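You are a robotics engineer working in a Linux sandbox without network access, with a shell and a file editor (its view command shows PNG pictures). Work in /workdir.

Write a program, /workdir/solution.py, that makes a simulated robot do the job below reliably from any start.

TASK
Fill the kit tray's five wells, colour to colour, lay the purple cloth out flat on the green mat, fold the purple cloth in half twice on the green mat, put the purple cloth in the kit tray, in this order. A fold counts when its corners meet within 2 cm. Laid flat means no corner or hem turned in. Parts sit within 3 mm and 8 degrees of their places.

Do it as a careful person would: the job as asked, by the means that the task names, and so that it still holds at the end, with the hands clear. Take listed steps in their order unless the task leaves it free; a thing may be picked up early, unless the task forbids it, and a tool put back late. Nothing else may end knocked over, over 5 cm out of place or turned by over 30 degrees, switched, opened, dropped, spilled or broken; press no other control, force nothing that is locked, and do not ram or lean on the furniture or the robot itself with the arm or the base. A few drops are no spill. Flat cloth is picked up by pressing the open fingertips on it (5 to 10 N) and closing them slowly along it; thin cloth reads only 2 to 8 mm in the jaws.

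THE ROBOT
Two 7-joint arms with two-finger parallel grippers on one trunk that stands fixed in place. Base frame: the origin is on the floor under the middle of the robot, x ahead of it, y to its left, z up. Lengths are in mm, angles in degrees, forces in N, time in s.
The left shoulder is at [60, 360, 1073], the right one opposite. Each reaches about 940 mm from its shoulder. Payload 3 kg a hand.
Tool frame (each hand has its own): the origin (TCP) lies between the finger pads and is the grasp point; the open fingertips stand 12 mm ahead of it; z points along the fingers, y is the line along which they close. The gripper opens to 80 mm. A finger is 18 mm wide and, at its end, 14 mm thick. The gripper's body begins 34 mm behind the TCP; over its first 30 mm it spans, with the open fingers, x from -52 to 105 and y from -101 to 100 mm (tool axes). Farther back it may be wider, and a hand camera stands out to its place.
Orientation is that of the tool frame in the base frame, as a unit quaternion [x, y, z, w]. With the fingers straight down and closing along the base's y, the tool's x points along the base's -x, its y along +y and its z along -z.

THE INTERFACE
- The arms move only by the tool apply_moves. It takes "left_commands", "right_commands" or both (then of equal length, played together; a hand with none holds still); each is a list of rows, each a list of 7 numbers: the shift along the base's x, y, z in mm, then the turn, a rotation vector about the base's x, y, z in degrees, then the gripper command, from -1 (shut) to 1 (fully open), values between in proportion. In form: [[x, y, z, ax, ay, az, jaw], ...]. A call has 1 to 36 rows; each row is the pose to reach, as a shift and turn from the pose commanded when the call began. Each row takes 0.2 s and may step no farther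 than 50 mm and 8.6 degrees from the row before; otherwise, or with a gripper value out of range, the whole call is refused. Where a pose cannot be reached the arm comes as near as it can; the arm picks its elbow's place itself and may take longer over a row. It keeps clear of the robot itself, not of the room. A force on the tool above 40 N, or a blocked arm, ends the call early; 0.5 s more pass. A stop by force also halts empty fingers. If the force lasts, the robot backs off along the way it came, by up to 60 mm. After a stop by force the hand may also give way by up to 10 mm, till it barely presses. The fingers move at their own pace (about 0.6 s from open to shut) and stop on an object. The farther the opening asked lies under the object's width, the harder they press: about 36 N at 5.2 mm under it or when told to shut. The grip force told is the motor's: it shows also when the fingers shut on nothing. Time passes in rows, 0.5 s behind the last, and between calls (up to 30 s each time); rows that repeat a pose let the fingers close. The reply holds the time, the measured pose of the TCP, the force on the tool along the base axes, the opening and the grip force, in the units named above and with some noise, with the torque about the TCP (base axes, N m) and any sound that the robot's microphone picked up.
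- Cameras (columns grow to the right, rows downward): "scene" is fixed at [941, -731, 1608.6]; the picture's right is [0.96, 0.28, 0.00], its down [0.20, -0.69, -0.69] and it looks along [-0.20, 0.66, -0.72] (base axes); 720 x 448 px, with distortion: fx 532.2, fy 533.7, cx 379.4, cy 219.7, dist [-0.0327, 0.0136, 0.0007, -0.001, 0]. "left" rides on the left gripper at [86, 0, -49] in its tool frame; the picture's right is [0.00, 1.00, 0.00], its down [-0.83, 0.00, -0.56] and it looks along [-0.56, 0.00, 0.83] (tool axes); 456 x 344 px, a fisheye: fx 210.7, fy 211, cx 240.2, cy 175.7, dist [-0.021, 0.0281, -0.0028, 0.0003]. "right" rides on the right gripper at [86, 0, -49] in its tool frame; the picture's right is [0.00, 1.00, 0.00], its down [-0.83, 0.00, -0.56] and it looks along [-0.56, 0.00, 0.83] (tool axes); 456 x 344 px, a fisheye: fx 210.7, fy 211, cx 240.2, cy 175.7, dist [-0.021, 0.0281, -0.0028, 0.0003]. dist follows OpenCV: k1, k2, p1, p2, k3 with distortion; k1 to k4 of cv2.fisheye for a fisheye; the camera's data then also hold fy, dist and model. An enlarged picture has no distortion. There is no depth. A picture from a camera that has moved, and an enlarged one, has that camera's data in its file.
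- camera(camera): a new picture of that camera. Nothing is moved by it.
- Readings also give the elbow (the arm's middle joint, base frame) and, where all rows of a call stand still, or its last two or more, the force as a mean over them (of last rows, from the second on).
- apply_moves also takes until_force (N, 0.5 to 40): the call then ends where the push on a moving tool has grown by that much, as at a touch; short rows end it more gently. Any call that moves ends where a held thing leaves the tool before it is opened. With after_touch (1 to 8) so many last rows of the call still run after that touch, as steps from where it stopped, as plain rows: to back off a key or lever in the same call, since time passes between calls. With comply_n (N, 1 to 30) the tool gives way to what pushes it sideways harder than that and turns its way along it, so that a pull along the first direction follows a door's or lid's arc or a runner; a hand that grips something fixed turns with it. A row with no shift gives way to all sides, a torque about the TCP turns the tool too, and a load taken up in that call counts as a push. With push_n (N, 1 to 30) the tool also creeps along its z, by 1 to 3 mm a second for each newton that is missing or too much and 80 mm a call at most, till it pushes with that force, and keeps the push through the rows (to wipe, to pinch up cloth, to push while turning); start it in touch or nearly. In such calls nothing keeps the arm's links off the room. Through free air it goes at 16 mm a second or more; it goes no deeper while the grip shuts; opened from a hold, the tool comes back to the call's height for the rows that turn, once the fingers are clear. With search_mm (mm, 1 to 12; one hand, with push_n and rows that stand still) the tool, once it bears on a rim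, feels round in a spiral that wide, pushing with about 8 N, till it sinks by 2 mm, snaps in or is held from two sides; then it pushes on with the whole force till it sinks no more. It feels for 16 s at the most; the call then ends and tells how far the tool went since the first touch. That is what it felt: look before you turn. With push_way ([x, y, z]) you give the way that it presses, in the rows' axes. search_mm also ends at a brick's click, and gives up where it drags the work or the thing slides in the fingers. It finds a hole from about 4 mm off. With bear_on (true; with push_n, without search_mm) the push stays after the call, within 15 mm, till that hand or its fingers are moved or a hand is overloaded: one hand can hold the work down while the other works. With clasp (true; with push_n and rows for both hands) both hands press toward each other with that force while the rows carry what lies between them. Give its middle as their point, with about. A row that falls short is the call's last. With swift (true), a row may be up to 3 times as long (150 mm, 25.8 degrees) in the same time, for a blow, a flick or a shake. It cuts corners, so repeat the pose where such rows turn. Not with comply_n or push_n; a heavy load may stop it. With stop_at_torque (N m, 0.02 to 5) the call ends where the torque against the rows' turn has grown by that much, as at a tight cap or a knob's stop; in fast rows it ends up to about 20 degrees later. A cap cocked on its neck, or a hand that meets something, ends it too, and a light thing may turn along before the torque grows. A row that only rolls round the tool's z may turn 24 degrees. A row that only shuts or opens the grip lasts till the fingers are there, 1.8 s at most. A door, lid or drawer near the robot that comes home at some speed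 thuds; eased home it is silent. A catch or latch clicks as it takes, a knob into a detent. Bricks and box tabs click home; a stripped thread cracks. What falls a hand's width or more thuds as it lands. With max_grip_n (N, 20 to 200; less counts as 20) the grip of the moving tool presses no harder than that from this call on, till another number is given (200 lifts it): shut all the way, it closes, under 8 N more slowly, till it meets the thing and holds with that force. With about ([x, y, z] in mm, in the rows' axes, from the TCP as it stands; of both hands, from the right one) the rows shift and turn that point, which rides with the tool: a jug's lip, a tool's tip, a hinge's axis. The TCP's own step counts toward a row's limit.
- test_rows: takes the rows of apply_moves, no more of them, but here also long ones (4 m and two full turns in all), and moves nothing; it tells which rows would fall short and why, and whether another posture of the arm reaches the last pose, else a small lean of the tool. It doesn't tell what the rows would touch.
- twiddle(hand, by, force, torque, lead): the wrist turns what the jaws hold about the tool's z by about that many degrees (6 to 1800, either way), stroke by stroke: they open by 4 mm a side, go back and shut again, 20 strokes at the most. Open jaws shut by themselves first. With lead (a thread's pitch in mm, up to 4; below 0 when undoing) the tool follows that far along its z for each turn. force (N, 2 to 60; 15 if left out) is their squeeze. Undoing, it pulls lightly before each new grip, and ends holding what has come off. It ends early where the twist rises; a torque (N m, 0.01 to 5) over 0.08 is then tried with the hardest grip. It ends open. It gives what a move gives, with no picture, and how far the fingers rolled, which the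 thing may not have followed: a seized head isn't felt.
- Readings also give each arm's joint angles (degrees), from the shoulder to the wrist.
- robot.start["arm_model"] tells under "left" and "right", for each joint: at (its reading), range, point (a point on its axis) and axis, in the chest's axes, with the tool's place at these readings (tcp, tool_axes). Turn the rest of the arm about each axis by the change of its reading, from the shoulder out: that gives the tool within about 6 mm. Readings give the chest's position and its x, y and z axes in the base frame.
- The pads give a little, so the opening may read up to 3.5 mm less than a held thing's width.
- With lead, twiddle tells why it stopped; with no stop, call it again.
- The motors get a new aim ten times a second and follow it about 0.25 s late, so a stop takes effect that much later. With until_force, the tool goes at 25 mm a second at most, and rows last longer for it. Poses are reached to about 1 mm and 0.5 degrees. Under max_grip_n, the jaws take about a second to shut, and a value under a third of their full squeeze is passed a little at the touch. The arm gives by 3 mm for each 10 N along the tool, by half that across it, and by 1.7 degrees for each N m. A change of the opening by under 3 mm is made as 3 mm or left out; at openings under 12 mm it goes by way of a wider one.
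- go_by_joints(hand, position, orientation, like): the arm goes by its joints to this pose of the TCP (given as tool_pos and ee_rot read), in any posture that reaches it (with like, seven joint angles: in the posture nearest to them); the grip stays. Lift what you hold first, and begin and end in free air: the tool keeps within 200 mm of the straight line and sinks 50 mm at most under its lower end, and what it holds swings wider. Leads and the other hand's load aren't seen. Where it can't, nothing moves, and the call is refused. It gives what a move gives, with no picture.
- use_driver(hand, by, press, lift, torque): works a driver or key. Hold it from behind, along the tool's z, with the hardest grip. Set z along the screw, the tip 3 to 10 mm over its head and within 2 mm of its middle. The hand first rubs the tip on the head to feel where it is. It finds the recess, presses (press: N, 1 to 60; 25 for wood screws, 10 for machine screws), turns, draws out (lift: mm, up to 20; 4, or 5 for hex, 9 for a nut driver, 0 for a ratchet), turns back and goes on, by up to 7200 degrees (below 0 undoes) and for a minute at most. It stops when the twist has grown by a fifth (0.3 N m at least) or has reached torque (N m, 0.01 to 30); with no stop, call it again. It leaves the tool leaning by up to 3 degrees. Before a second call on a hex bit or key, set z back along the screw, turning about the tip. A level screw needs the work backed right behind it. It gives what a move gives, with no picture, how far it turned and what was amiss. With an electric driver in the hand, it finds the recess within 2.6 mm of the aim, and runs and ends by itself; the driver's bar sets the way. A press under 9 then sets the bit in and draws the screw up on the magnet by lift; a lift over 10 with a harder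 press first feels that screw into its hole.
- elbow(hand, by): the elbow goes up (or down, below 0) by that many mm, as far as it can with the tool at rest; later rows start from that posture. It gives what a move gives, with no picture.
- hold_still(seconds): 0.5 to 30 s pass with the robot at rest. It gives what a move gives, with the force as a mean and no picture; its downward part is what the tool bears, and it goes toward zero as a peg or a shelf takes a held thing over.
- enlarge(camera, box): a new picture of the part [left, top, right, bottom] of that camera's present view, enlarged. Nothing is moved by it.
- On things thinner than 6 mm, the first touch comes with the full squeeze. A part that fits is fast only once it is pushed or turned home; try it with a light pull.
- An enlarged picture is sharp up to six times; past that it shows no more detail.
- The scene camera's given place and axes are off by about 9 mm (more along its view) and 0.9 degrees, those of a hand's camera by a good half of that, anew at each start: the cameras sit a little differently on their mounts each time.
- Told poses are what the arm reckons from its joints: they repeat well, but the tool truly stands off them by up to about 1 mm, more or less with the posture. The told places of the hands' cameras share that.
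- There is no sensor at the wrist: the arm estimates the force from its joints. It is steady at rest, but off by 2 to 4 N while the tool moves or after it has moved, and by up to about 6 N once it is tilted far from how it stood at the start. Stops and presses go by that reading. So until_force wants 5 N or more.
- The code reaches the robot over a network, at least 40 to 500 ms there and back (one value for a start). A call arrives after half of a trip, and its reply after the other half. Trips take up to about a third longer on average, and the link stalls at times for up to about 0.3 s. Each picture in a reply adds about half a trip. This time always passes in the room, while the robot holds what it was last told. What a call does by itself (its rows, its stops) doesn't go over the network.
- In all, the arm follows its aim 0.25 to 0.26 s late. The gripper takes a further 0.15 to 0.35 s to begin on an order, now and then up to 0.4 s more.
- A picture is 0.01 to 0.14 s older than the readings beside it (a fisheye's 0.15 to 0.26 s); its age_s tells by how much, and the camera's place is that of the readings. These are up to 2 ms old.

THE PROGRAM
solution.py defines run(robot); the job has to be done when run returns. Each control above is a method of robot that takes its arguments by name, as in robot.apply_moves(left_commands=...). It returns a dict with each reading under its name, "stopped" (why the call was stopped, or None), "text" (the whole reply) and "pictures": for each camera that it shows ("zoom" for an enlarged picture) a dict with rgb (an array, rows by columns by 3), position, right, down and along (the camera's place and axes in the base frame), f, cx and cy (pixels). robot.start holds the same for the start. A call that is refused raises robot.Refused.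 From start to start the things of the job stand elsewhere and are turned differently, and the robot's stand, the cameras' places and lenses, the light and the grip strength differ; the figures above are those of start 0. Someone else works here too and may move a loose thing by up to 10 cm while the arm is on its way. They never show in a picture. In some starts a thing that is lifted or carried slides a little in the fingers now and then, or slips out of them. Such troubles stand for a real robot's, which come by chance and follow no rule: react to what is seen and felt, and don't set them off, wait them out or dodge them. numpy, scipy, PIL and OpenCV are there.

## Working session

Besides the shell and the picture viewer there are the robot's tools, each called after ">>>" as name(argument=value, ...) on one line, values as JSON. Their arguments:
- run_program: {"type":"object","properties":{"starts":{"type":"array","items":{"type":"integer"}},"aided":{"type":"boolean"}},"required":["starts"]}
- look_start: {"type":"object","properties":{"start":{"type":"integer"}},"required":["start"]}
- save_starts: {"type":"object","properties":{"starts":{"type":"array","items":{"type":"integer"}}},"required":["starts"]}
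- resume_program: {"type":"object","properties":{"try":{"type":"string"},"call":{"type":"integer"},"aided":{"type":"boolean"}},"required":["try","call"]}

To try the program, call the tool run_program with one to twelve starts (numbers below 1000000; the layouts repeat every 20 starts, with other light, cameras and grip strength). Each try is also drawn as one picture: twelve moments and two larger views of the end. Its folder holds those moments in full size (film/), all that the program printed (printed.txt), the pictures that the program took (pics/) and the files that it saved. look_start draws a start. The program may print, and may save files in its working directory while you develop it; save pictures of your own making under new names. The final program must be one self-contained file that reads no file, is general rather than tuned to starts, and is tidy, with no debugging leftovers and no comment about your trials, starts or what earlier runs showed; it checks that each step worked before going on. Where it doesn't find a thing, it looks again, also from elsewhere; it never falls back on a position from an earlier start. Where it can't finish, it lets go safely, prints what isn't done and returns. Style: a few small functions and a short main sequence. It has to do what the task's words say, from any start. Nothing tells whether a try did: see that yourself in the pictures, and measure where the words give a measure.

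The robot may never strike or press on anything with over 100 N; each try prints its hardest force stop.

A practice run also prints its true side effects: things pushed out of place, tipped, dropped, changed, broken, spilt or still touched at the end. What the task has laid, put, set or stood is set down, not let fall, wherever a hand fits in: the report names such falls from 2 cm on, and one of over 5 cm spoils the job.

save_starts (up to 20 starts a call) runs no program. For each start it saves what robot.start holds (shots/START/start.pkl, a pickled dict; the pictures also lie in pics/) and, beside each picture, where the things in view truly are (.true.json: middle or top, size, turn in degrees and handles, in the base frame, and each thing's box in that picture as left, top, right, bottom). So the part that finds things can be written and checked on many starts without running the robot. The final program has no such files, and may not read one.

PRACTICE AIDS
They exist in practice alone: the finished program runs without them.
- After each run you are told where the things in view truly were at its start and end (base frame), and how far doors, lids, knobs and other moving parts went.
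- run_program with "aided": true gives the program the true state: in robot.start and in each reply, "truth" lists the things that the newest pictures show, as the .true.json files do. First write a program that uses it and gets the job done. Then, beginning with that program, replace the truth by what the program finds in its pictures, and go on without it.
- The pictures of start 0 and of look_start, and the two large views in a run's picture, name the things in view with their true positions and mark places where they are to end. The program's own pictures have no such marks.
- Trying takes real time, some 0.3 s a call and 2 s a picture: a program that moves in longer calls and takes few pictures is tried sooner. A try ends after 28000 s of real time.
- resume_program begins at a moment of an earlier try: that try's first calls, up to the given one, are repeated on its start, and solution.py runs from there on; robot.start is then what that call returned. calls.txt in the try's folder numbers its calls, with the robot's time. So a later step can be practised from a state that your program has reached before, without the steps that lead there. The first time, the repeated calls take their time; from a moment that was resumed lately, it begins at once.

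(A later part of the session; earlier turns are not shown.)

View /workdir/dev/s.png

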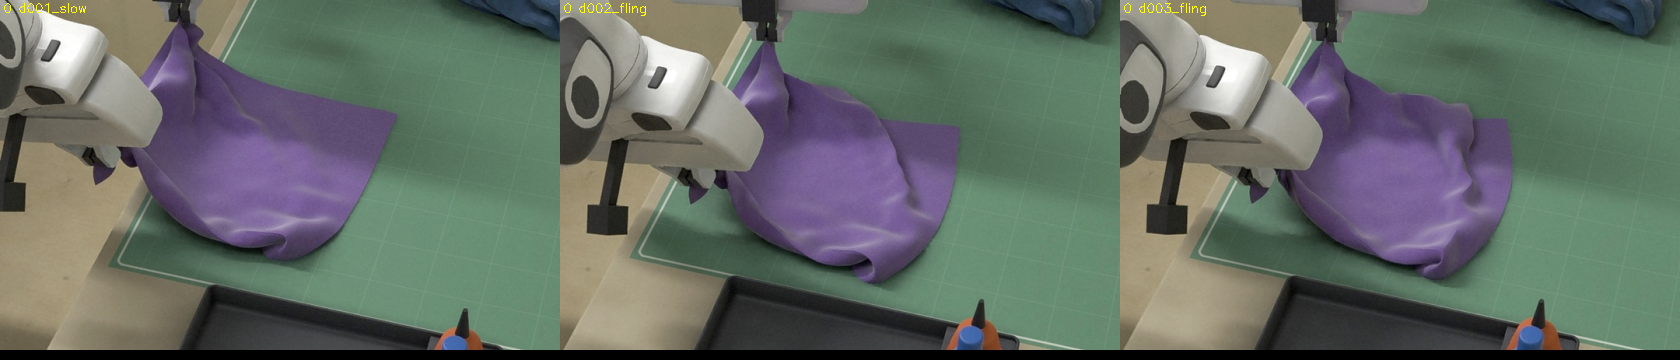

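```bash
cd /workdir && ls && ls dev runs && cat dev/a_base.py
```

```text
dev
pics
runs
shots
solution.py
start0
dev:
a_base.py
b_parts.py
base.py
bot0.py
c_try.py
chain.py
col.py
col2.py
dsheet.py
fit1.py
lib0.py
m.py
m0.png
m1.pkl
m1.png
m2.png
m3.png
m4.png
m_parts.py
mk.sh
mont.py
off.py
s.png
sheet.py
t1.py
t2.py
tmp
tr.py
v.sh
z_dev.py

runs:
002_start0
003_start8
004_start1
005_start20
005_start22
005_start24
005_start26
005_start27
005_start30
005_start33
005_start35
005_start36
005_start38
005_start39
005_start45
006_start0
006_start13
006_start16
006_start18
007_start0
007_start16
007_start18
008_start0
008_start13
008_start16
008_start18
009_start0
010_start0
011_start0
012_start0
013_start0
014_start0
015_start0
016_start0
017_start0
018_start0
019_start0
020_start0
021_start0
022_start0
023_start0
024_start0
025_start0
026_start0
027_start0
028_start0
029_start0
030_start0
"""Pack the cleaning kit: five parts into their wells, then the purple cloth laid flat, folded twice and put in."""
from collections import namedtuple

import cv2
import numpy as np
from scipy.ndimage import map_coordinates
from scipy.optimize import least_squares
from scipy.spatial.transform import Rotation

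HANDS = ("left", "right")
UP = np.array([0.0, 0.0, 1.0])
CAMERA_AHEAD = {"left": 180.0, "right": -180.0}  # the roll that puts a hand's camera on its far side
LOOK_DOWN = 34.0                                 # the tilt at which that camera looks straight down


class Trouble(Exception):
    """A step could not be done."""


# ---------------------------------------------------------------- geometry

def unit(v):
    v = np.asarray(v, float)
    return v / np.linalg.norm(v, axis=-1, keepdims=True)


def dist(a, b):
    return np.linalg.norm(np.asarray(a, float) - b, axis=-1)


def wrap(angle):
    return (angle + 180.0) % 360.0 - 180.0


def bearing(v):
    return float(np.degrees(np.arctan2(v[1], v[0])))


def toward(angle):
    return np.stack([np.cos(np.radians(angle)), np.sin(np.radians(angle))], -1)


def at_height(points, z):
    points = np.asarray(points, float)[..., :2]
    return np.concatenate([points, np.full(points.shape[:-1] + (1,), float(z))], -1)


def raised(pose, rise):
    return np.r_[pose[:2], pose[2] + rise, pose[3:]]


def around(centre, radius):
    """Points on the ball of that radius, to frame a picture."""
    return np.asarray(centre, float) + radius * np.vstack([np.eye(3), -np.eye(3)])


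def attitude(heading, tilt, roll):
    """Fingers down, leaning by tilt toward heading, rolled about their own axis."""
    return Rotation.from_euler("ZYZ", [heading, 180.0 - tilt, roll], degrees=True)


# ---------------------------------------------------------------- pictures

HUES = {"red": (-14, 13, 0.38), "orange": (11, 29, 0.55), "yellow": (34, 60, 0.56), "green": (90, 175, 0.2),
        "blue": (198, 240, 0.27), "purple": (247, 310, 0.2)}  # hue from, hue to, least saturation
MAT_TINT = np.array([0.68, 1.0, 0.80])


class View:
    """A picture with its camera model; mount corrects the camera's told place, gain its colour cast."""

    def __init__(self, pic, mount, gain):
        self.pic, self.gain = pic, gain
        axes = np.array([pic["right"], pic["down"], pic["along"]], float).T
        self.origin = np.array(pic["position"], float) + axes @ mount[:3]
        self.axes = axes @ Rotation.from_rotvec(mount[3:], degrees=True).as_matrix()
        self.K = np.array([[pic["f"], 0, pic["cx"]], [0, pic.get("fy", pic["f"]), pic["cy"]], [0, 0, 1.0]])
        self.fisheye = pic.get("model") == "fisheye"
        self.lens = np.array(pic.get("dist", np.zeros(5)), float)
        self.size = np.array(np.shape(pic["rgb"])[1::-1])

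    def on_plane(self, pixels, z):
        undistort = cv2.fisheye.undistortPoints if self.fisheye else cv2.undistortPoints
        flat = undistort(np.asarray(pixels, float).reshape(-1, 1, 2), self.K, self.lens).reshape(-1, 2)
        rays = np.c_[flat, np.ones(len(flat))] @ self.axes.T
        return self.origin + rays * (z - self.origin[2]) / np.minimum(rays[:, 2:], -1e-3)

    def pixels(self, points):
        local = (np.asarray(points, float) - self.origin) @ self.axes
        flat = local[..., :2] / np.maximum(local[..., 2:], 1e-3)
        r = np.maximum(np.linalg.norm(flat, axis=-1, keepdims=True), 1e-9)
        if self.fisheye:
            a = np.arctan(r)
            flat = flat * a * (1 + sum(k * a ** (2 * i + 2) for i, k in enumerate(self.lens))) / r
        else:
            flat = flat * (1 + self.lens[0] * r ** 2 + self.lens[1] * r ** 4)
        return flat * np.diag(self.K)[:2] + self.K[:2, 2]

    def sample(self, image, points):
        """The values of image where those points show."""
        px = self.pixels(points)
        return map_coordinates(image.astype(np.float32), [px[..., 1], px[..., 0]], order=1)

    def colours(self, blur=0.8):
        rgb = np.asarray(self.pic["rgb"], np.float32) * np.float32(self.gain / 255)
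        return cv2.GaussianBlur(rgb, (0, 0), blur) + 1e-3

    def mask(self, colour):
        """Where that colour shows; "mat" and "pot" are the bluer and the purer green."""
        rgb = self.colours(1.3 if colour in ("mat", "pot") else 0.8)
        hue, saturation, value = cv2.split(cv2.cvtColor(rgb, cv2.COLOR_RGB2HSV))
        low, high, least = HUES.get(colour, HUES["green"])
        mask = ((hue - low) % 360 < high - low) & (saturation > least) & (saturation * value > 0.035)
        if colour in ("mat", "pot"):
            mask &= (rgb[..., 2] < 0.93 * MAT_TINT[2] * rgb[..., 1]) == (colour == "pot")
        return mask.astype(np.uint8)


def blobs(mask, least=20):
    """The connected patches of a mask, largest first."""
    count, labels, stats, _ = cv2.connectedComponentsWithStats(mask)
    order = sorted(range(1, count), key=lambda k: -stats[k, cv2.CC_STAT_AREA])
    return [(labels == k).astype(np.uint8) for k in order if stats[k, cv2.CC_STAT_AREA] >= least]


def rim_of(mask):
    contours = cv2.findContours(mask, cv2.RETR_EXTERNAL, cv2.CHAIN_APPROX_NONE)[0]
    return max(contours, key=len)[:, 0].astype(float)


# ---------------------------------------------------------------- the robot

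class Rig:
    """The two arms and their cameras. A pose is [x, y, z, heading, tilt, roll, opening]."""

    def __init__(self, robot):
        self.robot, self.reading = robot, robot.start
        self.angles = {h: self.read_angles(h, np.zeros(3)) for h in HANDS}
        self.opening = {h: float(self.reading[h + "_width"]) for h in HANDS}
        self.mount = {h: np.zeros(6) for h in HANDS}
        self.gain = {h: np.ones(3) for h in HANDS}
        chest = np.array(self.reading["chest position"], float)
        self.shoulder = {h: chest + robot.start["arm_model"][h]["point"][0] for h in HANDS}
        self.lens = {h: self.in_tool_frame(h, robot.start["pictures"][h]) for h in HANDS}
        self.table = 740.0  # a first guess, measured along with the cameras' mounts

    def read_angles(self, hand, near):
        back = self.turn(hand).inv()
        return least_squares(lambda a: np.r_[(attitude(*a) * back).as_rotvec(degrees=True), (a - near) / 30], near).x

    def in_tool_frame(self, hand, pic):
        back = self.turn(hand).inv()
        axes = {k: back.apply(np.array(pic[k], float)) for k in ("right", "down", "along")}
        return dict(pic, position=back.apply(pic["position"] - self.at(hand)), **axes)

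    def at(self, hand):
        return np.array(self.reading[hand + "_tool_pos"], float)

    def turn(self, hand):
        return Rotation.from_quat(self.reading[hand + "_ee_rot"])

    def pose(self, hand):
        return np.r_[self.at(hand), self.angles[hand], self.opening[hand]]

    def width(self, hand):
        return self.reading[hand + "_width"]

    def radial(self, hand, point):
        return bearing(np.asarray(point)[:2] - self.shoulder[hand][:2])

    def spare_reach(self, hand, pose):
        """How much farther the wrist could stretch from the shoulder at this pose."""
        along = attitude(*pose[3:6]).apply(UP)
        out = np.asarray(pose[:3], float) - 207 * along - self.shoulder[hand]
        return 716 - np.linalg.norm(out - 88 * unit(out - (out @ along) * along))

    def rows(self, hand, path):
        back = self.turn(hand).inv()
        return [np.r_[p[:3] - self.at(hand), (attitude(*p[3:6]) * back).as_rotvec(degrees=True),
                      np.clip(p[6] / 40 - 1, -1, 1)].tolist() for p in np.asarray(path, float)]

    def paths(self, ways, step=45.0, rest=0):
        """Rows that take each hand through its waypoints, easing in and out. What a waypoint leaves out stays."""
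        knots = {}
        for hand, way in ways.items():
            points = [self.pose(hand)]
            for point in way:
                points.append(np.r_[point, points[-1][len(point):]])
            knots[hand] = np.array(points)
        legs = [np.diff(points, axis=0) for points in knots.values()]
        cost = np.max([np.maximum(dist(d[:, :3], 0) / step, np.abs(d[:, 3:6]).sum(1) / 7.5) for d in legs], axis=0)
        clock = np.r_[0, np.cumsum(np.maximum(cost, 1e-3))]
        count = int(np.ceil(clock[-1]))
        pace = np.r_[1, 2, np.full(count - 2, 3), 2, 1] if count > 2 else np.ones(count)
        times = np.r_[np.cumsum(pace) / pace.sum(), np.ones(rest)] * clock[-1]
        return {h: np.array([np.interp(times, clock, column) for column in points.T]).T for h, points in knots.items()}

    def can_reach(self, hand, *way):
        path = self.paths({hand: way})[hand]
        rows = self.rows(hand, path[::-(len(path) // 36 + 1)][::-1])
        return "every row is in reach" in self.robot.test_rows(**{hand + "_commands": rows})["text"]

    def play(self, paths, **options):
        """Runs the hands through their rows of poses; tells why they did not get there, if so."""
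        for first in range(0, len(next(iter(paths.values()))), 36):
            piece = {h: np.array(path[first:first + 36], float) for h, path in paths.items()}
            commands = {h + "_commands": self.rows(h, path) for h, path in piece.items()}
            self.reading = self.robot.apply_moves(**commands, **options)
            why = self.reading["stopped"] or next((key for key in self.reading if "out of reach" in key), None)
            for hand, path in piece.items():
                near = min(path[::-1, 3:6], key=lambda a: (attitude(*a) * self.turn(hand).inv()).magnitude())
                self.angles[hand] = self.read_angles(hand, near) if why else path[-1, 3:6]
                self.opening[hand] = path[-1, 6]
            if why:
                return why
        return None

    def move(self, ways, step=45.0, rest=0, **options):
        return self.play(self.paths(ways, step, rest), **options)

    def go(self, hand, *way, **options):
        return self.move({hand: way}, **options)

    def jaws(self, hands, opening, rows=4, **options):
        return self.play({h: [np.r_[self.pose(h)[:6], opening]] * rows for h in hands}, **options)

    def view(self, hand, pic):
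        return View(pic, self.mount[hand], self.gain[hand])

    def look(self, hand):
        return self.view(hand, self.robot.camera(camera=hand)["pictures"][hand])

    def zoom(self, hand, points):
        """An enlarged picture from the hand's camera that takes in those points."""
        lens, turn = self.lens[hand], self.turn(hand)
        axes = {k: turn.apply(lens[k]) for k in ("right", "down", "along")}
        whole = self.view(hand, dict(lens, position=self.at(hand) + turn.apply(lens["position"]), **axes))
        px = whole.pixels(np.reshape(points, (-1, 3)))
        low = np.clip(px.min(0) - 3, 0, whole.size - 30)
        high = np.clip(px.max(0) + 3, low + 30, whole.size)
        reply = self.robot.enlarge(camera=hand, box=[int(v) for v in (*low, *high)])
        return self.view(hand, reply["pictures"]["zoom"])

    def eye_pose(self, hand, eye, heading, tilt=LOOK_DOWN):
        """The pose that brings the hand's camera to that place."""
        angles = [heading, tilt, CAMERA_AHEAD[hand]]
        return np.r_[eye - attitude(*angles).apply(self.lens[hand]["position"]), angles]

    def balance(self, hand):
        """Takes the colour cast out of a camera's pictures by the mat's green."""
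        self.gain[hand] = np.ones(3)
        view = self.look(hand)
        green = view.colours()[view.mask("green") > 0]
        if len(green) > 2000:
            self.gain[hand] = MAT_TINT / np.median(green / green[:, 1:2], axis=0)
```

```bash
cd /workdir && cat dev/b_parts.py
```

```text
# ---------------------------------------------------------------- the tray

# A part is a solid of revolution. Its coloured pieces and its dark top are convex lists of (height, radius).
# It is gripped at the height grip with the hand leaning by tilt, and goes in after the parts named in after.
Part = namedtuple("Part", "colour side ring grip tilt after pieces top")
PARTS = [
    Part("green", -14, 20.35, 40, 36, (), [[(0, 17.7), (31, 18.1), (44.5, 18.1), (46, 16.5)]], []),
    Part("orange", 75, 23.25, 46, 40, (), [[(0, 20), (25, 21), (48, 16), (59, 6)]], [(59, 5.6), (88, 2)]),
    Part("blue", 29, 17.3, 65, 36, ("green", "orange"),
         [[(0, 14.7), (28, 15.1), (68, 15.1), (74, 9.3)], [(74, 9.3), (100, 9.3)]], []),
    Part("red", -85, 10.35, 46, 30, (), [[(0, 7.9), (50, 8)]], [(50.5, 7.3), (64, 7.3), (66, 5)]),
    Part("yellow", -53, 13.35, 70, 32, ("green", "red"), [[(0, 10.9), (50, 10.9), (55, 9)]],
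         [(55, 8.5), (76, 12), (83, 9)]),
]
FLOOR, RING, WALL = 4.0, 21.0, 26.0  # heights in the tray over the table


class Tray(namedtuple("Tray", "middle yaw")):
    """Its x runs from the cloth's compartment to the row of wells."""

    def place(self, x, y):
        return self.middle + np.multiply.outer(x, toward(self.yaw)) + np.multiply.outer(y, toward(self.yaw + 90))

    def well(self, part):
        return self.place(95.75, part.side)

    def walls(self):
        x, y = np.linspace(-128, 128, 33), np.linspace(-104, 104, 27)
        return np.vstack([self.place(x, 0 * x + s * 104) for s in (-1, 1)]
                         + [self.place(0 * y + s * 128, y) for s in (-1, 1)])


def search_tray(view, z, low, high, grain=1.5):
    """Slides and turns the pattern of five coloured rings over that part of the table."""
    grid = np.stack(np.meshgrid(np.arange(low[0], high[0], grain), np.arange(low[1], high[1], grain)), -1)
    r = np.hypot(*np.mgrid[-20:21, -20:21]) * grain
    fits = []
    for part in PARTS:
        ring, beside = abs(r - part.ring) < 1.6, abs(abs(r - part.ring) - 5.5) < 1.0
        found = view.sample(view.mask(part.colour), at_height(grid, z))
        fit = cv2.filter2D(found, -1, np.float32(ring / ring.sum() - beside / beside.sum()))
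        fits.append(cv2.dilate(np.maximum(fit, 0), np.ones((2, 2))))
    best = (0.0, None)
    for yaw in np.arange(-180.0, 180.0, 2.0):
        shifts = [np.c_[np.eye(2), -part.side * toward(yaw + 90) / grain] for part in PARTS]
        score = sum(cv2.warpAffine(fit, shift, fit.shape[::-1]) for fit, shift in zip(fits, shifts))
        if score.max() > max(best[0], 1.0):
            row = grid[np.unravel_index(score.argmax(), score.shape)]
            best = (score.max(), Tray(row - 95.75 * toward(yaw), yaw))
    return best[1]


def ring_centre(view, part, guess, z):
    """The middle of a well's ring near guess, or None where no whole ring shows."""
    rgb, centre = view.colours(), np.array(guess, float)
    chroma = (rgb.max(2) - rgb.min(2)) * cv2.dilate(view.mask(part.colour), np.ones((5, 5)))
    spokes = toward(np.arange(0, 360, 7.5))
    for span in (7.0, 4.0, 3.0):
        radii = part.ring + np.linspace(-span, span, 41)
        weight = view.sample(chroma, at_height(centre + spokes[:, None] * radii[:, None], z))
        weight = np.maximum(weight - 0.5 * weight.max(1, keepdims=True), 0)
        seen = weight.max(1) > 0.015
        if seen.sum() < 30:
            return None
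        ridge = centre + spokes[seen] * (weight[seen] @ radii / weight[seen].sum(1))[:, None]
        fit = least_squares(lambda p: dist(ridge, p[:2]) - p[2], [*centre, part.ring], loss="cauchy", f_scale=0.3)
        centre = fit.x[:2]
    return centre if np.sum(abs(fit.fun) < 0.4) > 28 and abs(fit.x[2] / part.ring - 1) < 0.15 else None


def frame_wells(rig, hand, tray):
    return rig.zoom(hand, at_height(tray.place(np.array([60, 60, 130, 130]), np.array([-110, 110] * 2)),
                                    rig.table + RING))


def find_tray(rig):
    """Looks for the tray from one place after another."""
    for eye in ([720, -160], [680, 40], [740, -380], [560, -160]):
        rig.go("right", rig.eye_pose("right", np.r_[eye, rig.table + 340], rig.radial("right", eye)), rest=1)
        rig.balance("right")
        low, high = np.add(eye, [-200, -260]), np.add(eye, [300, 260])
        view = rig.zoom("right", at_height([low, high], rig.table))
        tray = search_tray(view, rig.table + RING, low, high)
        if tray:
            return tray
    raise Trouble("the kit tray was not found")


def calibrate(rig, hand, tray, poses):
    """Fits the camera's mount, the table's height and the tray's place to views of the rings from those poses."""
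    shots = []
    for pose in poses:
        rig.go(hand, pose, rest=1)
        view, z = frame_wells(rig, hand, tray), rig.table + RING
        near = search_tray(view, z, tray.place(95.75, 0) - 130, tray.place(95.75, 0) + 130)
        rings = [(part, ring_centre(view, part, near.well(part), z)) for part in PARTS] if near else []
        rings = [(part, centre) for part, centre in rings if centre is not None]
        if len(rings) >= 4:
            shots.append((view.pic, [part for part, _ in rings], view.pixels(at_height([c for _, c in rings], z))))

    def misses(p):
        model = Tray(p[7:9], p[9])
        gaps = [View(pic, p[:6], 1).on_plane(px, p[6] + RING)[:, :2] - [model.well(part) for part in parts]
                for pic, parts, px in shots]
        return np.r_[np.concatenate(gaps).ravel() / 0.3, p[:3] / 4, p[3:6] / 0.5]

    if len(shots) < 3:
        return None
    fit = least_squares(misses, np.r_[np.zeros(6), rig.table, tray.middle, tray.yaw])
    log("calib", hand, fit.x, np.abs(fit.fun[:-6]).max() * .3, len(shots))
    if np.abs(fit.fun[:-6]).max() > 5:
        return None
    rig.mount[hand], rig.table = fit.x[:6], fit.x[6]
    return Tray(fit.x[7:9], fit.x[9])


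def measure_tray(rig):
    for _ in range(3):
        tray = find_tray(rig)
        row = at_height(tray.place(95.75, 0), rig.table)
        out = rig.radial("right", row)
        poses = [rig.eye_pose("right", row + np.r_[-back * toward(out + turn), height], out + turn, tilt)
                 for back, height, turn, tilt in ((70, 310, 0, 55), (45, 250, 40, 28), (25, 230, 0, 22),
                                                  (55, 230, -35, 44))]
        tray = calibrate(rig, "right", tray, poses)
        if tray:
            return tray
    raise Trouble("the tray's wells could not be measured")


# ---------------------------------------------------------------- seeing the parts

Stance = namedtuple("Stance", "foot axis")
STANDING, LYING, HELD = (20, 20, 0.2, 0.1, 0.1, 0.1), (20, 20, 0.2, 0.1, 0.1, 30), (3, 3, 0.1, 3, 3, 0.1)


def skin(profile, stance, count=32):
    """Points on the circles of a profile."""
    side = unit(np.cross(stance.axis, [0.31, 0.57, 0.76]))
    spokes = toward(np.arange(count) * 360 / count) @ [side, np.cross(stance.axis, side)]
    return np.vstack([stance.foot + height * stance.axis + radius * spokes for height, radius in profile])


def whole_profile(part):
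    return np.array(sum(part.pieces, []) + part.top, float)


def outside(view, profile, stance, px):
    """By how many pixels px lie outside the outline of a convex piece."""
    points = view.pixels(skin(profile, stance))
    hull = points[cv2.convexHull(np.float32(points), returnPoints=False)[:, 0]]
    normals = unit((np.roll(hull, -1, 0) - hull) @ [[0, -1], [1, 0]] + 1e-9)
    return (px @ normals.T - (hull * normals).sum(1)).max(1)


def outside_colour(view, part, stance, px):
    gap = np.min([outside(view, piece, stance, px) for piece in part.pieces], axis=0)
    hides = part.top and (view.origin - stance.foot) @ stance.axis > part.top[0][0]
    return np.maximum(gap, -outside(view, part.top, stance, px)) if hides else gap


def part_mask(view, part):
    return cv2.morphologyEx(view.mask("pot" if part.colour == "green" else part.colour), cv2.MORPH_OPEN,
                            np.ones((3, 3)))


def fit_part(view, part, blob, guess, slack):
    """Fits a part's outline to a patch of its colour. slack: how far it may shift (mm) and turn (degrees)."""
    inner = 1.0 if slack is HELD else 0.5  # the table's glare eats into the patch: an inner rim counts for less
    px, slack = rim_of(blob), np.array(slack, float)
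    px = px[np.all((px > 1) & (px < view.size - 2), axis=1)]
    px = px[::max(1, len(px) // 200)]
    pivot = guess.foot + part.grip * guess.axis
    grain = (pivot - view.origin) @ view.axes[:, 2] / view.K[0, 0]

    def stance(p):
        axis = Rotation.from_rotvec(p[3:] * slack[3:], degrees=True).apply(guess.axis)
        return Stance(pivot + p[:3] * slack[:3] - part.grip * axis, axis)

    def misses(p, scale):
        gap = (outside_colour(view, part, stance(p), px) + 0.5) * grain / scale
        return np.r_[np.where(gap > 0, 1, -inner) * np.sqrt(np.log1p(gap ** 2)), p]

    p = np.zeros(6)
    for scale in (4.0, 1.5, max(0.4, grain)):
        p = least_squares(misses, p, args=(scale,), max_nfev=15).x
    return stance(p)


def agreement(view, part, patches, stance):
    """How well one of the patches fills the outline of a part with that stance, from 0 to 1."""
    box = view.pixels(skin(whole_profile(part), stance))
    low, high = np.clip([box.min(0), box.max(0) + 1], 0, view.size).astype(int)
    px = np.mgrid[low[0]:high[0], low[1]:high[1]].reshape(2, -1).T
    px = px[outside_colour(view, part, stance, px) < 0.5]
    shared = [int(patch[px[:, 1], px[:, 0]].sum()) for patch in patches]
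    return max([both / (len(px) + int(patch.sum()) - both) for both, patch in zip(shared, patches)], default=0)


def likely_stances(view, part, patches, table):
    """How the part could stand or lie on the table to give one of these patches."""
    length, radius = np.max(sum(part.pieces, []), axis=0)
    for patch in patches:
        px = np.argwhere(patch)[:, ::-1]
        spots = view.on_plane(px, table + radius)
        if radius < 2 * dist(spots, spots.mean(0)).max() < 4 * length:
            foot = at_height(view.on_plane(px.mean(0), table + 0.6 * length)[0], table)
            yield fit_part(view, part, patch, Stance(foot, UP), STANDING)
            axis = np.linalg.svd(spots - spots.mean(0), full_matrices=False)[2][0]
            for way in (axis, -axis):
                yield fit_part(view, part, patch, Stance(spots.mean(0) - way * length / 2, way), LYING)


def survey(rig, parts):
    """Where the loose parts are: a stance counts once it fits the pictures from two places."""
    seen, guesses, found = {p.colour: [] for p in parts}, {p.colour: [] for p in parts}, {}
    for eye, target in (([790, -110], [610, -160]), ([730, -330], [610, -170]), ([700, 60], [620, -120]),
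                        ([600, -200], [770, -160]), ([620, 0], [770, -100]), ([560, -420], [720, -400]),
                        ([700, -560], [720, -380]), ([600, 60], [720, 120])):
        eye, target = np.r_[eye, rig.table + 270], np.r_[target, rig.table]
        heading = rig.radial("right", eye)
        lean = np.degrees(np.arctan2((target - eye)[:2] @ toward(heading), 270))
        rig.go("right", rig.eye_pose("right", eye, heading, np.clip(LOOK_DOWN + lean + 12, 8, 55)), rest=1)
        view = rig.zoom("right", [around(target + [0, y, 0], 100) for y in (-130, 0, 130)])
        for part in (part for part in parts if part.colour not in found):
            patches = blobs(part_mask(view, part))[:5]
            seen[part.colour].append((view, patches))
            guesses[part.colour] += likely_stances(view, part, patches, rig.table)
            scores = [sorted([0] + [agreement(v, part, ps, guess) for v, ps in seen[part.colour]])[-2:]
                      for guess in guesses[part.colour]]
            best = max(zip(scores, guesses[part.colour]), key=lambda pair: np.prod(pair[0]), default=None)
            if len(seen[part.colour]) > 1: log("survey", part.colour, best)
            if best and best[0][0] > 0.45 and best[0][1] > 0.6:
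                found[part.colour] = best[1]
        if len(found) == len(parts):
            break
    return found


def refit(rig, part, guess, slack):
    """A close look at a part that is thought to have that stance."""
    view = rig.zoom("right", [around(guess.foot + h * guess.axis, r + 12) for h, r in whole_profile(part)])
    wanted = np.zeros(view.size[::-1], np.uint8)
    cv2.fillConvexPoly(wanted, cv2.convexHull(np.int32(view.pixels(skin(whole_profile(part), guess)))), 1)
    blob = max(blobs(part_mask(view, part)), key=lambda b: np.sum(b & wanted), default=None)
    if blob is None or not np.any(blob & wanted):
        return guess, 0.0
    stance = fit_part(view, part, blob, guess, slack)
    log("refit", part.colour, stance.foot - guess.foot, stance.axis, agreement(view, part, [blob], stance)); sketch(view, part, stance, blob)
    return stance, agreement(view, part, [blob], stance)


# ---------------------------------------------------------------- moving the parts

def home(rig, tray, part):
    return Stance(at_height(tray.well(part), rig.table + FLOOR), UP)


def solid_points(part, stance):
    heights, radii = whole_profile(part).T
    steps = np.linspace(0, heights[-1], 12)
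    return skin(list(zip(steps, np.interp(steps, heights, radii))) + [(heights[-1], 0)], stance, 12)


def obstacles(rig, tray, stances, without):
    solids = [solid_points(part, stances[part.colour]) for part in PARTS
              if part.colour in stances and part is not without]
    return np.vstack(solids + [at_height(tray.walls(), rig.table + WALL)])


def clearance(pose, points):
    """The least gap between the hand at that pose and those points."""
    local = attitude(*pose[3:6]).inv().apply(points - pose[:3])
    local[:, 1] = abs(local[:, 1])
    gap = pose[6] / 2
    boxes = np.array([[[-9, gap, -10], [9, gap + 14, 12]], [[-11, gap, -34], [11, gap + 28, -10]],
                      [[-52, -1, -160], [105, 101, -34]]])
    over = np.maximum(boxes[:, :1] - local, local - boxes[:, 1:])
    return np.min(dist(np.maximum(over, 0), 0) + np.minimum(over.max(-1), 0))


def grips(rig, point, tilt, opening, points):
    """Poses at that point with their clearance from the points, the best first."""
    out = rig.radial("right", point)
    poses = [np.r_[point, out + turn, tilt, CAMERA_AHEAD["right"], opening] for turn in range(-130, 51, 5)]
    poses = [pose for pose in poses if rig.spare_reach("right", pose) > 6]
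    gaps = [min(clearance(raised(pose, rise), points) for rise in (0, 15, 30, 50)) for pose in poses]
    return sorted(zip(poses, gaps), key=lambda found: 0.03 * abs(found[0][3] - out) - min(found[1], 12))


def grip_width(part):
    heights, radii = whole_profile(part).T
    return 2 * np.interp(np.linspace(part.grip - 12, part.grip + 6, 7), heights, radii).max()


def plan_move(rig, tray, stances, part):
    """The poses to take a standing part and to put it in its well, and the clearance where it is taken."""
    points, width = obstacles(rig, tray, stances, part), grip_width(part)
    puts = grips(rig, home(rig, tray, part).foot + part.grip * UP, part.tilt, width + 9, points)
    for take, gap in grips(rig, stances[part.colour].foot + part.grip * UP, part.tilt, width + 16, points)[:12]:
        for put, _ in puts[:5:2]:
            if rig.can_reach("right", raised(take, 100), take, raised(take, 100), raised(put, 60), put):
                return gap, part, take, put
    return -np.inf, part, None, None


def carry_rise(part, take, put, points):
    """The least lift at which the hand and the part pass over everything on the way."""
    for rise in range(40, 130, 10):
        poses = np.linspace(raised(take, rise), np.r_[put[:2], take[2] + rise, put[3:]], 25)[:-5]
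        under = [points[dist(points[:, :2], pose[:2]) < part.ring + 10, 2].max(initial=0) for pose in poses]
        if max(under) < take[2] - part.grip + rise - 14 and min(clearance(pose, points) for pose in poses) > 10:
            break
    return rise


def pick(rig, part, stance, pose):
    """Grips a standing part; tells whether it is in the fingers."""
    if rig.go("right", np.r_[pose[:2] + 35 * toward(pose[3]), rig.table + 150, pose[3:6], 80], rest=1):
        return False
    seen, quality = refit(rig, part, stance, STANDING)
    if quality < 0.4 or dist(seen.foot, stance.foot) > 6:
        return False
    point = at_height(seen.foot, rig.table + part.grip)
    if not (rig.go("right", np.r_[at_height(point, rig.table + 135), pose[3:]], point + 25 * UP, step=35)
            or rig.go("right", point, step=12)):
        rig.jaws(["right"], 0, rows=7, max_grip_n=25)
        if abs(rig.width("right") - grip_width(part)) < 7:
            return True
    rig.jaws(["right"], pose[6])
    rig.go("right", at_height(rig.at("right"), rig.table + 160), step=30)
    return False


def let_go(rig):
    rig.jaws(["right"], rig.width("right") + 9)
    back = rig.at("right") + np.r_[-30 * toward(rig.angles["right"][0]), 50]
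    rig.go("right", back, at_height(back, rig.table + 170), step=25)


def insert(rig, tray, part):
    """Sets the held part into its well, by the seen places of its foot and of the ring; tells whether it sat down."""
    z, well, drop = rig.table + RING, tray.well(part), part.grip
    for _ in range(6):
        rig.go("right", at_height(well - 65 * toward(tray.yaw), z + 25 + drop), rest=1)
        if rig.width("right") < 5:
            return False
        held, quality = refit(rig, part, Stance(rig.at("right") - drop * UP, UP), HELD)
        heading, tilt, _ = rig.angles["right"]
        lean = np.degrees(np.arcsin(held.axis[:2] @ toward(heading)))
        if abs(lean) > 4:
            rig.go("right", np.r_[rig.at("right"), heading, tilt + lean])
            continue
        foot = held.foot - rig.at("right")
        ring = ring_centre(rig.zoom("right", around(at_height(well, z), 40)), part, well, z)
        log("ring", ring, well, "foot", foot, held.axis)
        if quality < 0.5 or ring is None:
            return False
        rig.go("right", at_height(ring, z + 25) - foot, at_height(ring, z + 18) - foot, step=25, rest=1)
        rig.go("right", at_height(ring, rig.table + FLOOR - 6) - foot, step=5, until_force=7)
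        depth = z - (rig.at("right") + foot)[2]
        log("depth", depth)
        if depth > 6:
            let_go(rig)
            return True
        drop += max(0.0, -1 - depth)  # it stands on the rim, which shows how far it hangs from the fingers
        rig.go("right", rig.at("right") + 25 * UP, step=15)
    return False


def put_back(rig, take):
    if rig.width("right") > 5:
        rig.go("right", at_height(rig.at("right"), take[2] + 120), np.r_[raised(take, 120)[:6], 0], raised(take, 25)[:3])
        rig.go("right", raised(take, -5)[:3], step=5, until_force=6)
    let_go(rig)


def fill_wells(rig):
    tray = measure_tray(rig)
    seated = {}
    for _ in range(8):
        todo = [part for part in PARTS if part.colour not in seated]
        if not todo:
            return tray
        stances = {**survey(rig, todo), **seated}
        plans = [(-np.inf, None, None, None)]
        for part in todo:
            if part.colour in stances and stances[part.colour].axis[2] < 0.9:
                raise Trouble(f"{part.colour} lies")
            if part.colour in stances and all(c in seated for c in part.after) and plans[-1][0] < 4:
                plans.append(plan_move(rig, tray, stances, part))
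        gap, part, take, put = max(plans, key=lambda plan: plan[0])
        log("plan", part and part.colour, take, gap, put)
        if part and pick(rig, part, stances[part.colour], take):
            take = rig.pose("right")
            rise = carry_rise(part, take, put, obstacles(rig, tray, stances, part))
            log("rise", rise)
            rig.go("right", raised(take, rise), np.r_[put[:2] - 65 * toward(tray.yaw), take[2] + rise, put[3:6]], step=30)
            if insert(rig, tray, part):
                seated[part.colour] = home(rig, tray, part)
            else:
                put_back(rig, take)
    raise Trouble("the wells are not all filled")
```

```bash
cd /workdir && cat dev/c_try.py dev/z_dev.py dev/m.py dev/m_parts.py dev/mk.sh dev/v.sh
```

```text
def tip_drop(tilt):
    return 12.5 * np.cos(np.radians(tilt)) + 9 * abs(np.sin(np.radians(tilt)))

def pinch_pose(rig, hand, spot, heading, tilt, roll, opening):
    back = 12 * np.sin(np.radians(tilt)) - min(9, tilt * 0.6) * np.cos(np.radians(tilt))
    return np.r_[np.array(spot[:2]) - back * toward(heading), rig.table + tip_drop(tilt), heading, tilt, roll, opening]

def pinch(rig, poses, force=7):
    rig.move({h: [raised(p, 50), raised(p, 12)] for h, p in poses.items()}, step=35, rest=1)
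    for h, p in poses.items():
        rig.go(h, raised(p, -6)[:3], step=5, until_force=5)
    now = {h: rig.pose(h) for h in poses}
    rows = int(max(p[6] for p in now.values()) / 4)
    rig.play({h: [np.r_[p[:6], w] for w in np.r_[np.linspace(p[6], 0, rows + 1), 0, 0, 0]] for h, p in now.items()}, push_n=force, push_way=[0, 0, -1], max_grip_n=200)

def corner_dir(rig, hand, c, v=None):
    v = v or rig.zoom(hand, around(c, 60))
    a = np.arange(0, 360, 2.0)
    m = v.sample(v.mask("purple"), at_height(c[:2] + 25 * toward(a), rig.table + 1)) > 0.5
    return bearing(toward(a[m]).sum(0))

def corner_pose(rig, hand, c, d, inside=28, opening=36, least=10, roll=None):
    spot = np.array(c[:2]) + inside * toward(d)
    out = rig.radial(hand, spot)
    heading = out + (d - out + 90) % 180 - 90
    for tilt in range(least, 50, 3):
        p = pinch_pose(rig, hand, spot, heading, tilt, CAMERA_AHEAD[hand] if roll is None else roll, opening)
        if rig.spare_reach(hand, p) > 12: break
    log("corner_pose", hand, c, d, p)
    return p

def pair(centre, way, span, z, la, ra):
    "poses of both hands: way is the bearing from the left to the right hand"
    d = toward(way) * span / 2
    return {"left": np.r_[np.array(centre) - d, z, la], "right": np.r_[np.array(centre) + d, z, ra]}

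def both(rig, steps, **kw):
    return rig.move({h: [s[h] for s in steps] for h in HANDS}, **kw)

def held(rig, hand, point, yaw, spare=15):
    "pose at point whose fingers' line lies along yaw, leaning outward only as far as the reach needs"
    out = rig.radial(hand, point)
    for tilt in range(0, 50, 2):
        if rig.spare_reach(hand, np.r_[point, out, tilt, 0]) > spare: break
    return np.r_[point, out, tilt, out - yaw]

def vert(rig, hand, point, yaw):
    out = rig.radial(hand, point)
    return np.r_[point, out, 0, out - yaw]

def unpinch(rig, hands, opening, force=4):
    for h in hands:
        rig.go(h, at_height(rig.at(h), rig.table + 7), step=5, until_force=5)
    rig.play({h: [np.r_[rig.pose(h)[:6], w] for w in np.r_[np.linspace(8, opening, 7), opening]] for h in hands}, push_n=force, push_way=[0, 0, -1])

# ---- dev only
import time, pickle
np.set_printoptions(precision=2, suppress=True, linewidth=220)
_L = open("log.txt", "w", buffering=1); _N = [0]; _T = {}
def log(*a):
    print(*[round(float(v), 2) if isinstance(v, (float, np.floating)) else v for v in a], file=_L)
def save(name, rgb):
    _N[0] += 1; cv2.imwrite(f"d{_N[0]:03d}_{name}.jpg", np.ascontiguousarray(rgb[..., ::-1])); log("saved", f"d{_N[0]:03d}_{name}")
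def sketch(view, part, stance, blob):
    im = np.array(view.pic["rgb"]).copy()
    for p in rim_of(blob).astype(int): im[p[1], p[0]] = (255, 0, 255)
    for pr in part.pieces + ([part.top] if part.top else []):
        cv2.polylines(im, [cv2.convexHull(np.int32(view.pixels(skin(pr, stance)) * 16))], True, (255, 255, 255), 1, cv2.LINE_AA, 4)
    save(part.colour, im)
class Spy:
    def __init__(s, robot): s.r = robot; s.start = robot.start; s.Refused = robot.Refused; s.n = 0
    def __getattr__(s, name):
        def call(**kw):
            t = time.time(); r = getattr(s.r, name)(**kw); s.n += 1
            for th in r.get("truth", []) or []: _T[th["name"] + ("_top" if "top" in th else "")] = th
            if "t" in r:
                hs = [h for h in HANDS if h + "_commands" in kw] or HANDS
                extra = [k for k in r if k not in s.start and "joints allow" not in k and "mean force" not in k and k != "truth"]
                log(f"#{s.n} t={r['t']} ({time.time()-t:.0f}s) {name}", {k: v for k, v in kw.items() if "commands" not in k} or "",
                    *[f"{h[0]}:{r[h+'_tool_pos']} F{r[h+'_force']} w{r[h+'_width']} g{r[h+'_finger_force']} q{[int(v) for v in r[h+'_joint angles']]} e{[int(v) for v in r[h+'_elbow']]}" for h in hs], (r["stopped"] or "")[:90], {k[:22]: str(r[k])[:90] for k in extra} or "")
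            elif name == "test_rows":
                if "every row" not in r["text"]: log(f"#{s.n}", r["text"][:200])
            return r
        return call
def truth():
    t = _T.get("purple cloth")
    if t: log("TRUTH", np.array(t["own_corners"]).astype(int).tolist(), t["top_z"], t["lies_open"])
    return t
def resume(robot, mount=None, table=740.5, rolls=(180, -180)):
    spy = Spy(robot)
    st = dict(robot.start)
    pics = {h: spy.camera(camera=h)["pictures"][h] for h in HANDS}
    st.update(pictures=pics, arm_model={"left": {"point": [[60, 360, 0]]}, "right": {"point": [[60, -360, 0]]}})
    if "left_tool_pos" not in st: st.update(spy.hold_still(seconds=0.5)); st["pictures"] = pics
    st.setdefault("chest position", [0.2, 0.1, 1072.9])
    spy.start = st
    rig = Rig(spy)
    for h, roll in zip(HANDS, rolls):
        rig.angles[h] = rig.read_angles(h, np.array([0., 20, roll]))
    for h, m in (mount or {}).items(): rig.mount[h] = np.array(m, float)
    rig.table = table
    log("resumed", {h: rig.pose(h) for h in HANDS})
    return rig
_SC = {}
def snap(rig, name, centre=None, r=220, up=60):
    "scene-camera enlargement around a place"
    if "pic" not in _SC: _SC["pic"] = rig.robot.camera(camera="scene")["pictures"]["scene"]
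    v = View(_SC["pic"], np.zeros(6), 1)
    if centre is None: centre = np.mean(_T["purple cloth"]["own_corners"], 0)
    pts = np.array([[centre[0] + a * r, centre[1] + b * r, 740 + c] for a in (-1, 1) for b in (-1, 1) for c in (0, up)])
    px = v.pixels(pts); lo = np.clip(px.min(0), 0, v.size - 30); hi = np.clip(px.max(0), lo + 30, v.size)
    rep = rig.robot.enlarge(camera="scene", box=[int(x) for x in (*lo, *hi)])
    save(name, np.array(rep["pictures"]["zoom"]["rgb"])); return truth()
def hsnap(rig, hand, name, centre=None, r=60):
    v = rig.look(hand) if centre is None else rig.zoom(hand, around(centre, r))
    save(name, np.array(v.pic["rgb"])); return v
def corners():
    return np.array(_T["purple cloth"]["own_corners"], float)
def osave(rig, view, name, centre, r=220, marks=(), lines=()):
    "top-down picture, x up and y to the left, 50 mm ticks"
    g = 2 * r / 600
    xs, ys = centre[0] + r - np.arange(600) * g, centre[1] + r - np.arange(600) * g
    pts = at_height(np.stack(np.meshgrid(xs, ys, indexing="ij"), -1), rig.table + 1)
    px = view.pixels(pts).astype(np.float32)
    im = cv2.remap(np.array(view.pic["rgb"]), px[..., 0], px[..., 1], cv2.INTER_LINEAR)
    to = lambda p: (int((centre[1] + r - p[1]) / g), int((centre[0] + r - p[0]) / g))
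    for x in range(400, 1300, 50):
        for y in range(-700, 800, 50):
            cv2.circle(im, to((x, y)), 1, (255, 255, 255), -1)
            if x % 100 == 0 and y % 100 == 0: cv2.putText(im, f"{x},{y}", to((x, y)), 0, 0.33, (255, 255, 255), 1)
    if "purple cloth" in _T:
        for i, c in enumerate(_T["purple cloth"]["own_corners"]):
            cv2.circle(im, to(c), 4, (255, 255, 0), 1); cv2.putText(im, f"c{i}", to(c), 0, 0.5, (255, 255, 0), 1)
    for m in marks: cv2.drawMarker(im, to(m), (255, 0, 0), cv2.MARKER_CROSS, 10, 1)
    for l in lines: cv2.polylines(im, [np.int32([to(p) for p in l])], False, (0, 255, 255), 1)
    save(name, im)
def over(rig, hand, name, centre, r=220, height=330, back=60):
    out = rig.radial(hand, centre)
    eye = np.r_[np.array(centre[:2]) - back * toward(out), rig.table + height]
    rig.go(hand, np.r_[rig.eye_pose(hand, eye, out, LOOK_DOWN + 18), 80], rest=1)
    v = rig.zoom(hand, around(at_height(centre, rig.table), r)); truth()
    osave(rig, v, name, centre, r); return v
SIDE = {"left": 1, "right": -1}
def run(robot):
    rig = resume(robot, {"right": [-0.85, 3.86, -9.58, -0.41, -0.13, -0.04]}, rolls=(90, -60))
    rig.opening = {"left": 0, "right": 0}
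    half = dist(rig.at("left"), rig.at("right")) / 2 - 4
    ang = {h: held(rig, h, [800, 180 + SIDE[h] * half, 1040], -SIDE[h] * 80, 25)[3:] for h in HANDS}
    def P(x, z): return {h: np.r_[x, 180 + SIDE[h] * half, z, ang[h], 0] for h in HANDS}
    both(rig, [P(800, 1030)], step=30, rest=2)
    both(rig, [P(800, 1010), P(700, 975), P(520, 820)], step=30, rest=1)
    snap(rig, "slow", [680, 180], 170, 60)
    for rows in ([(560,1040),(680,1040),(800,1040),(800,1000),(720,890),(640,820),(590,805)],
                 [(530,1040),(660,1030),(795,1030),(800,950),(720,850),(630,810),(590,805)]):
        both(rig, [P(560, 950), P(*rows[0])], step=40, rest=8)
        rig.play({h: [P(*r)[h] for r in rows[1:] + rows[-1:]] for h in HANDS}, swift=True)
        snap(rig, "fling", [720, 180], 170, 60)
def run(robot):
    rig = Rig(Spy(robot))
    rig.move({"right": [[590,-200,1030,10,34,-180,80]], "left": [[500,380,1060,0,34,180,80]]})
    try: tray = fill_wells(rig)
    except Trouble as e: print(e); return
    rig.go("right", [700,-130,930,15,50,-180], rest=1)
    frame_wells(rig, "right", tray)
    rig.go("right", [650,-250,1000,10,34,-180,80], rest=1)
cd /workdir; cat dev/a_base.py dev/b_parts.py ${1:-dev/c_try.py} dev/z_dev.py ${2:-dev/m.py} > solution.py && python3 -c "import ast;ast.parse(open('solution.py').read())"; date
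cd /workdir; date; r=$(ls runs | tail -1); python3 dev/dsheet.py $r ${1:-3} ${2:-450} $3; grep -v -e saved -e resumed runs/$r/log.txt | sed 's/apply_moves//; s/stopped in row.*changed by.*/TOUCH/; s/.push_way.*200.//; s/ t=[0-9.]* ([0-9]*s)//; s/\([0-9]\{3\}\)\.[0-9]/\1/g; s/, /,/g; s/ g[0-9.]*//g' | { if [ -z "$Q" ]; then sed 's/ q\[[^]]*\] e\[[^]]*\]//g'; else cat; fi; } | { if [ -z "$F" ]; then sed 's/ F\[[^]]*\]//g'; else cat; fi; } | cut -c1-${4:-230}; cat runs/$r/printed.txt | tail -8
```

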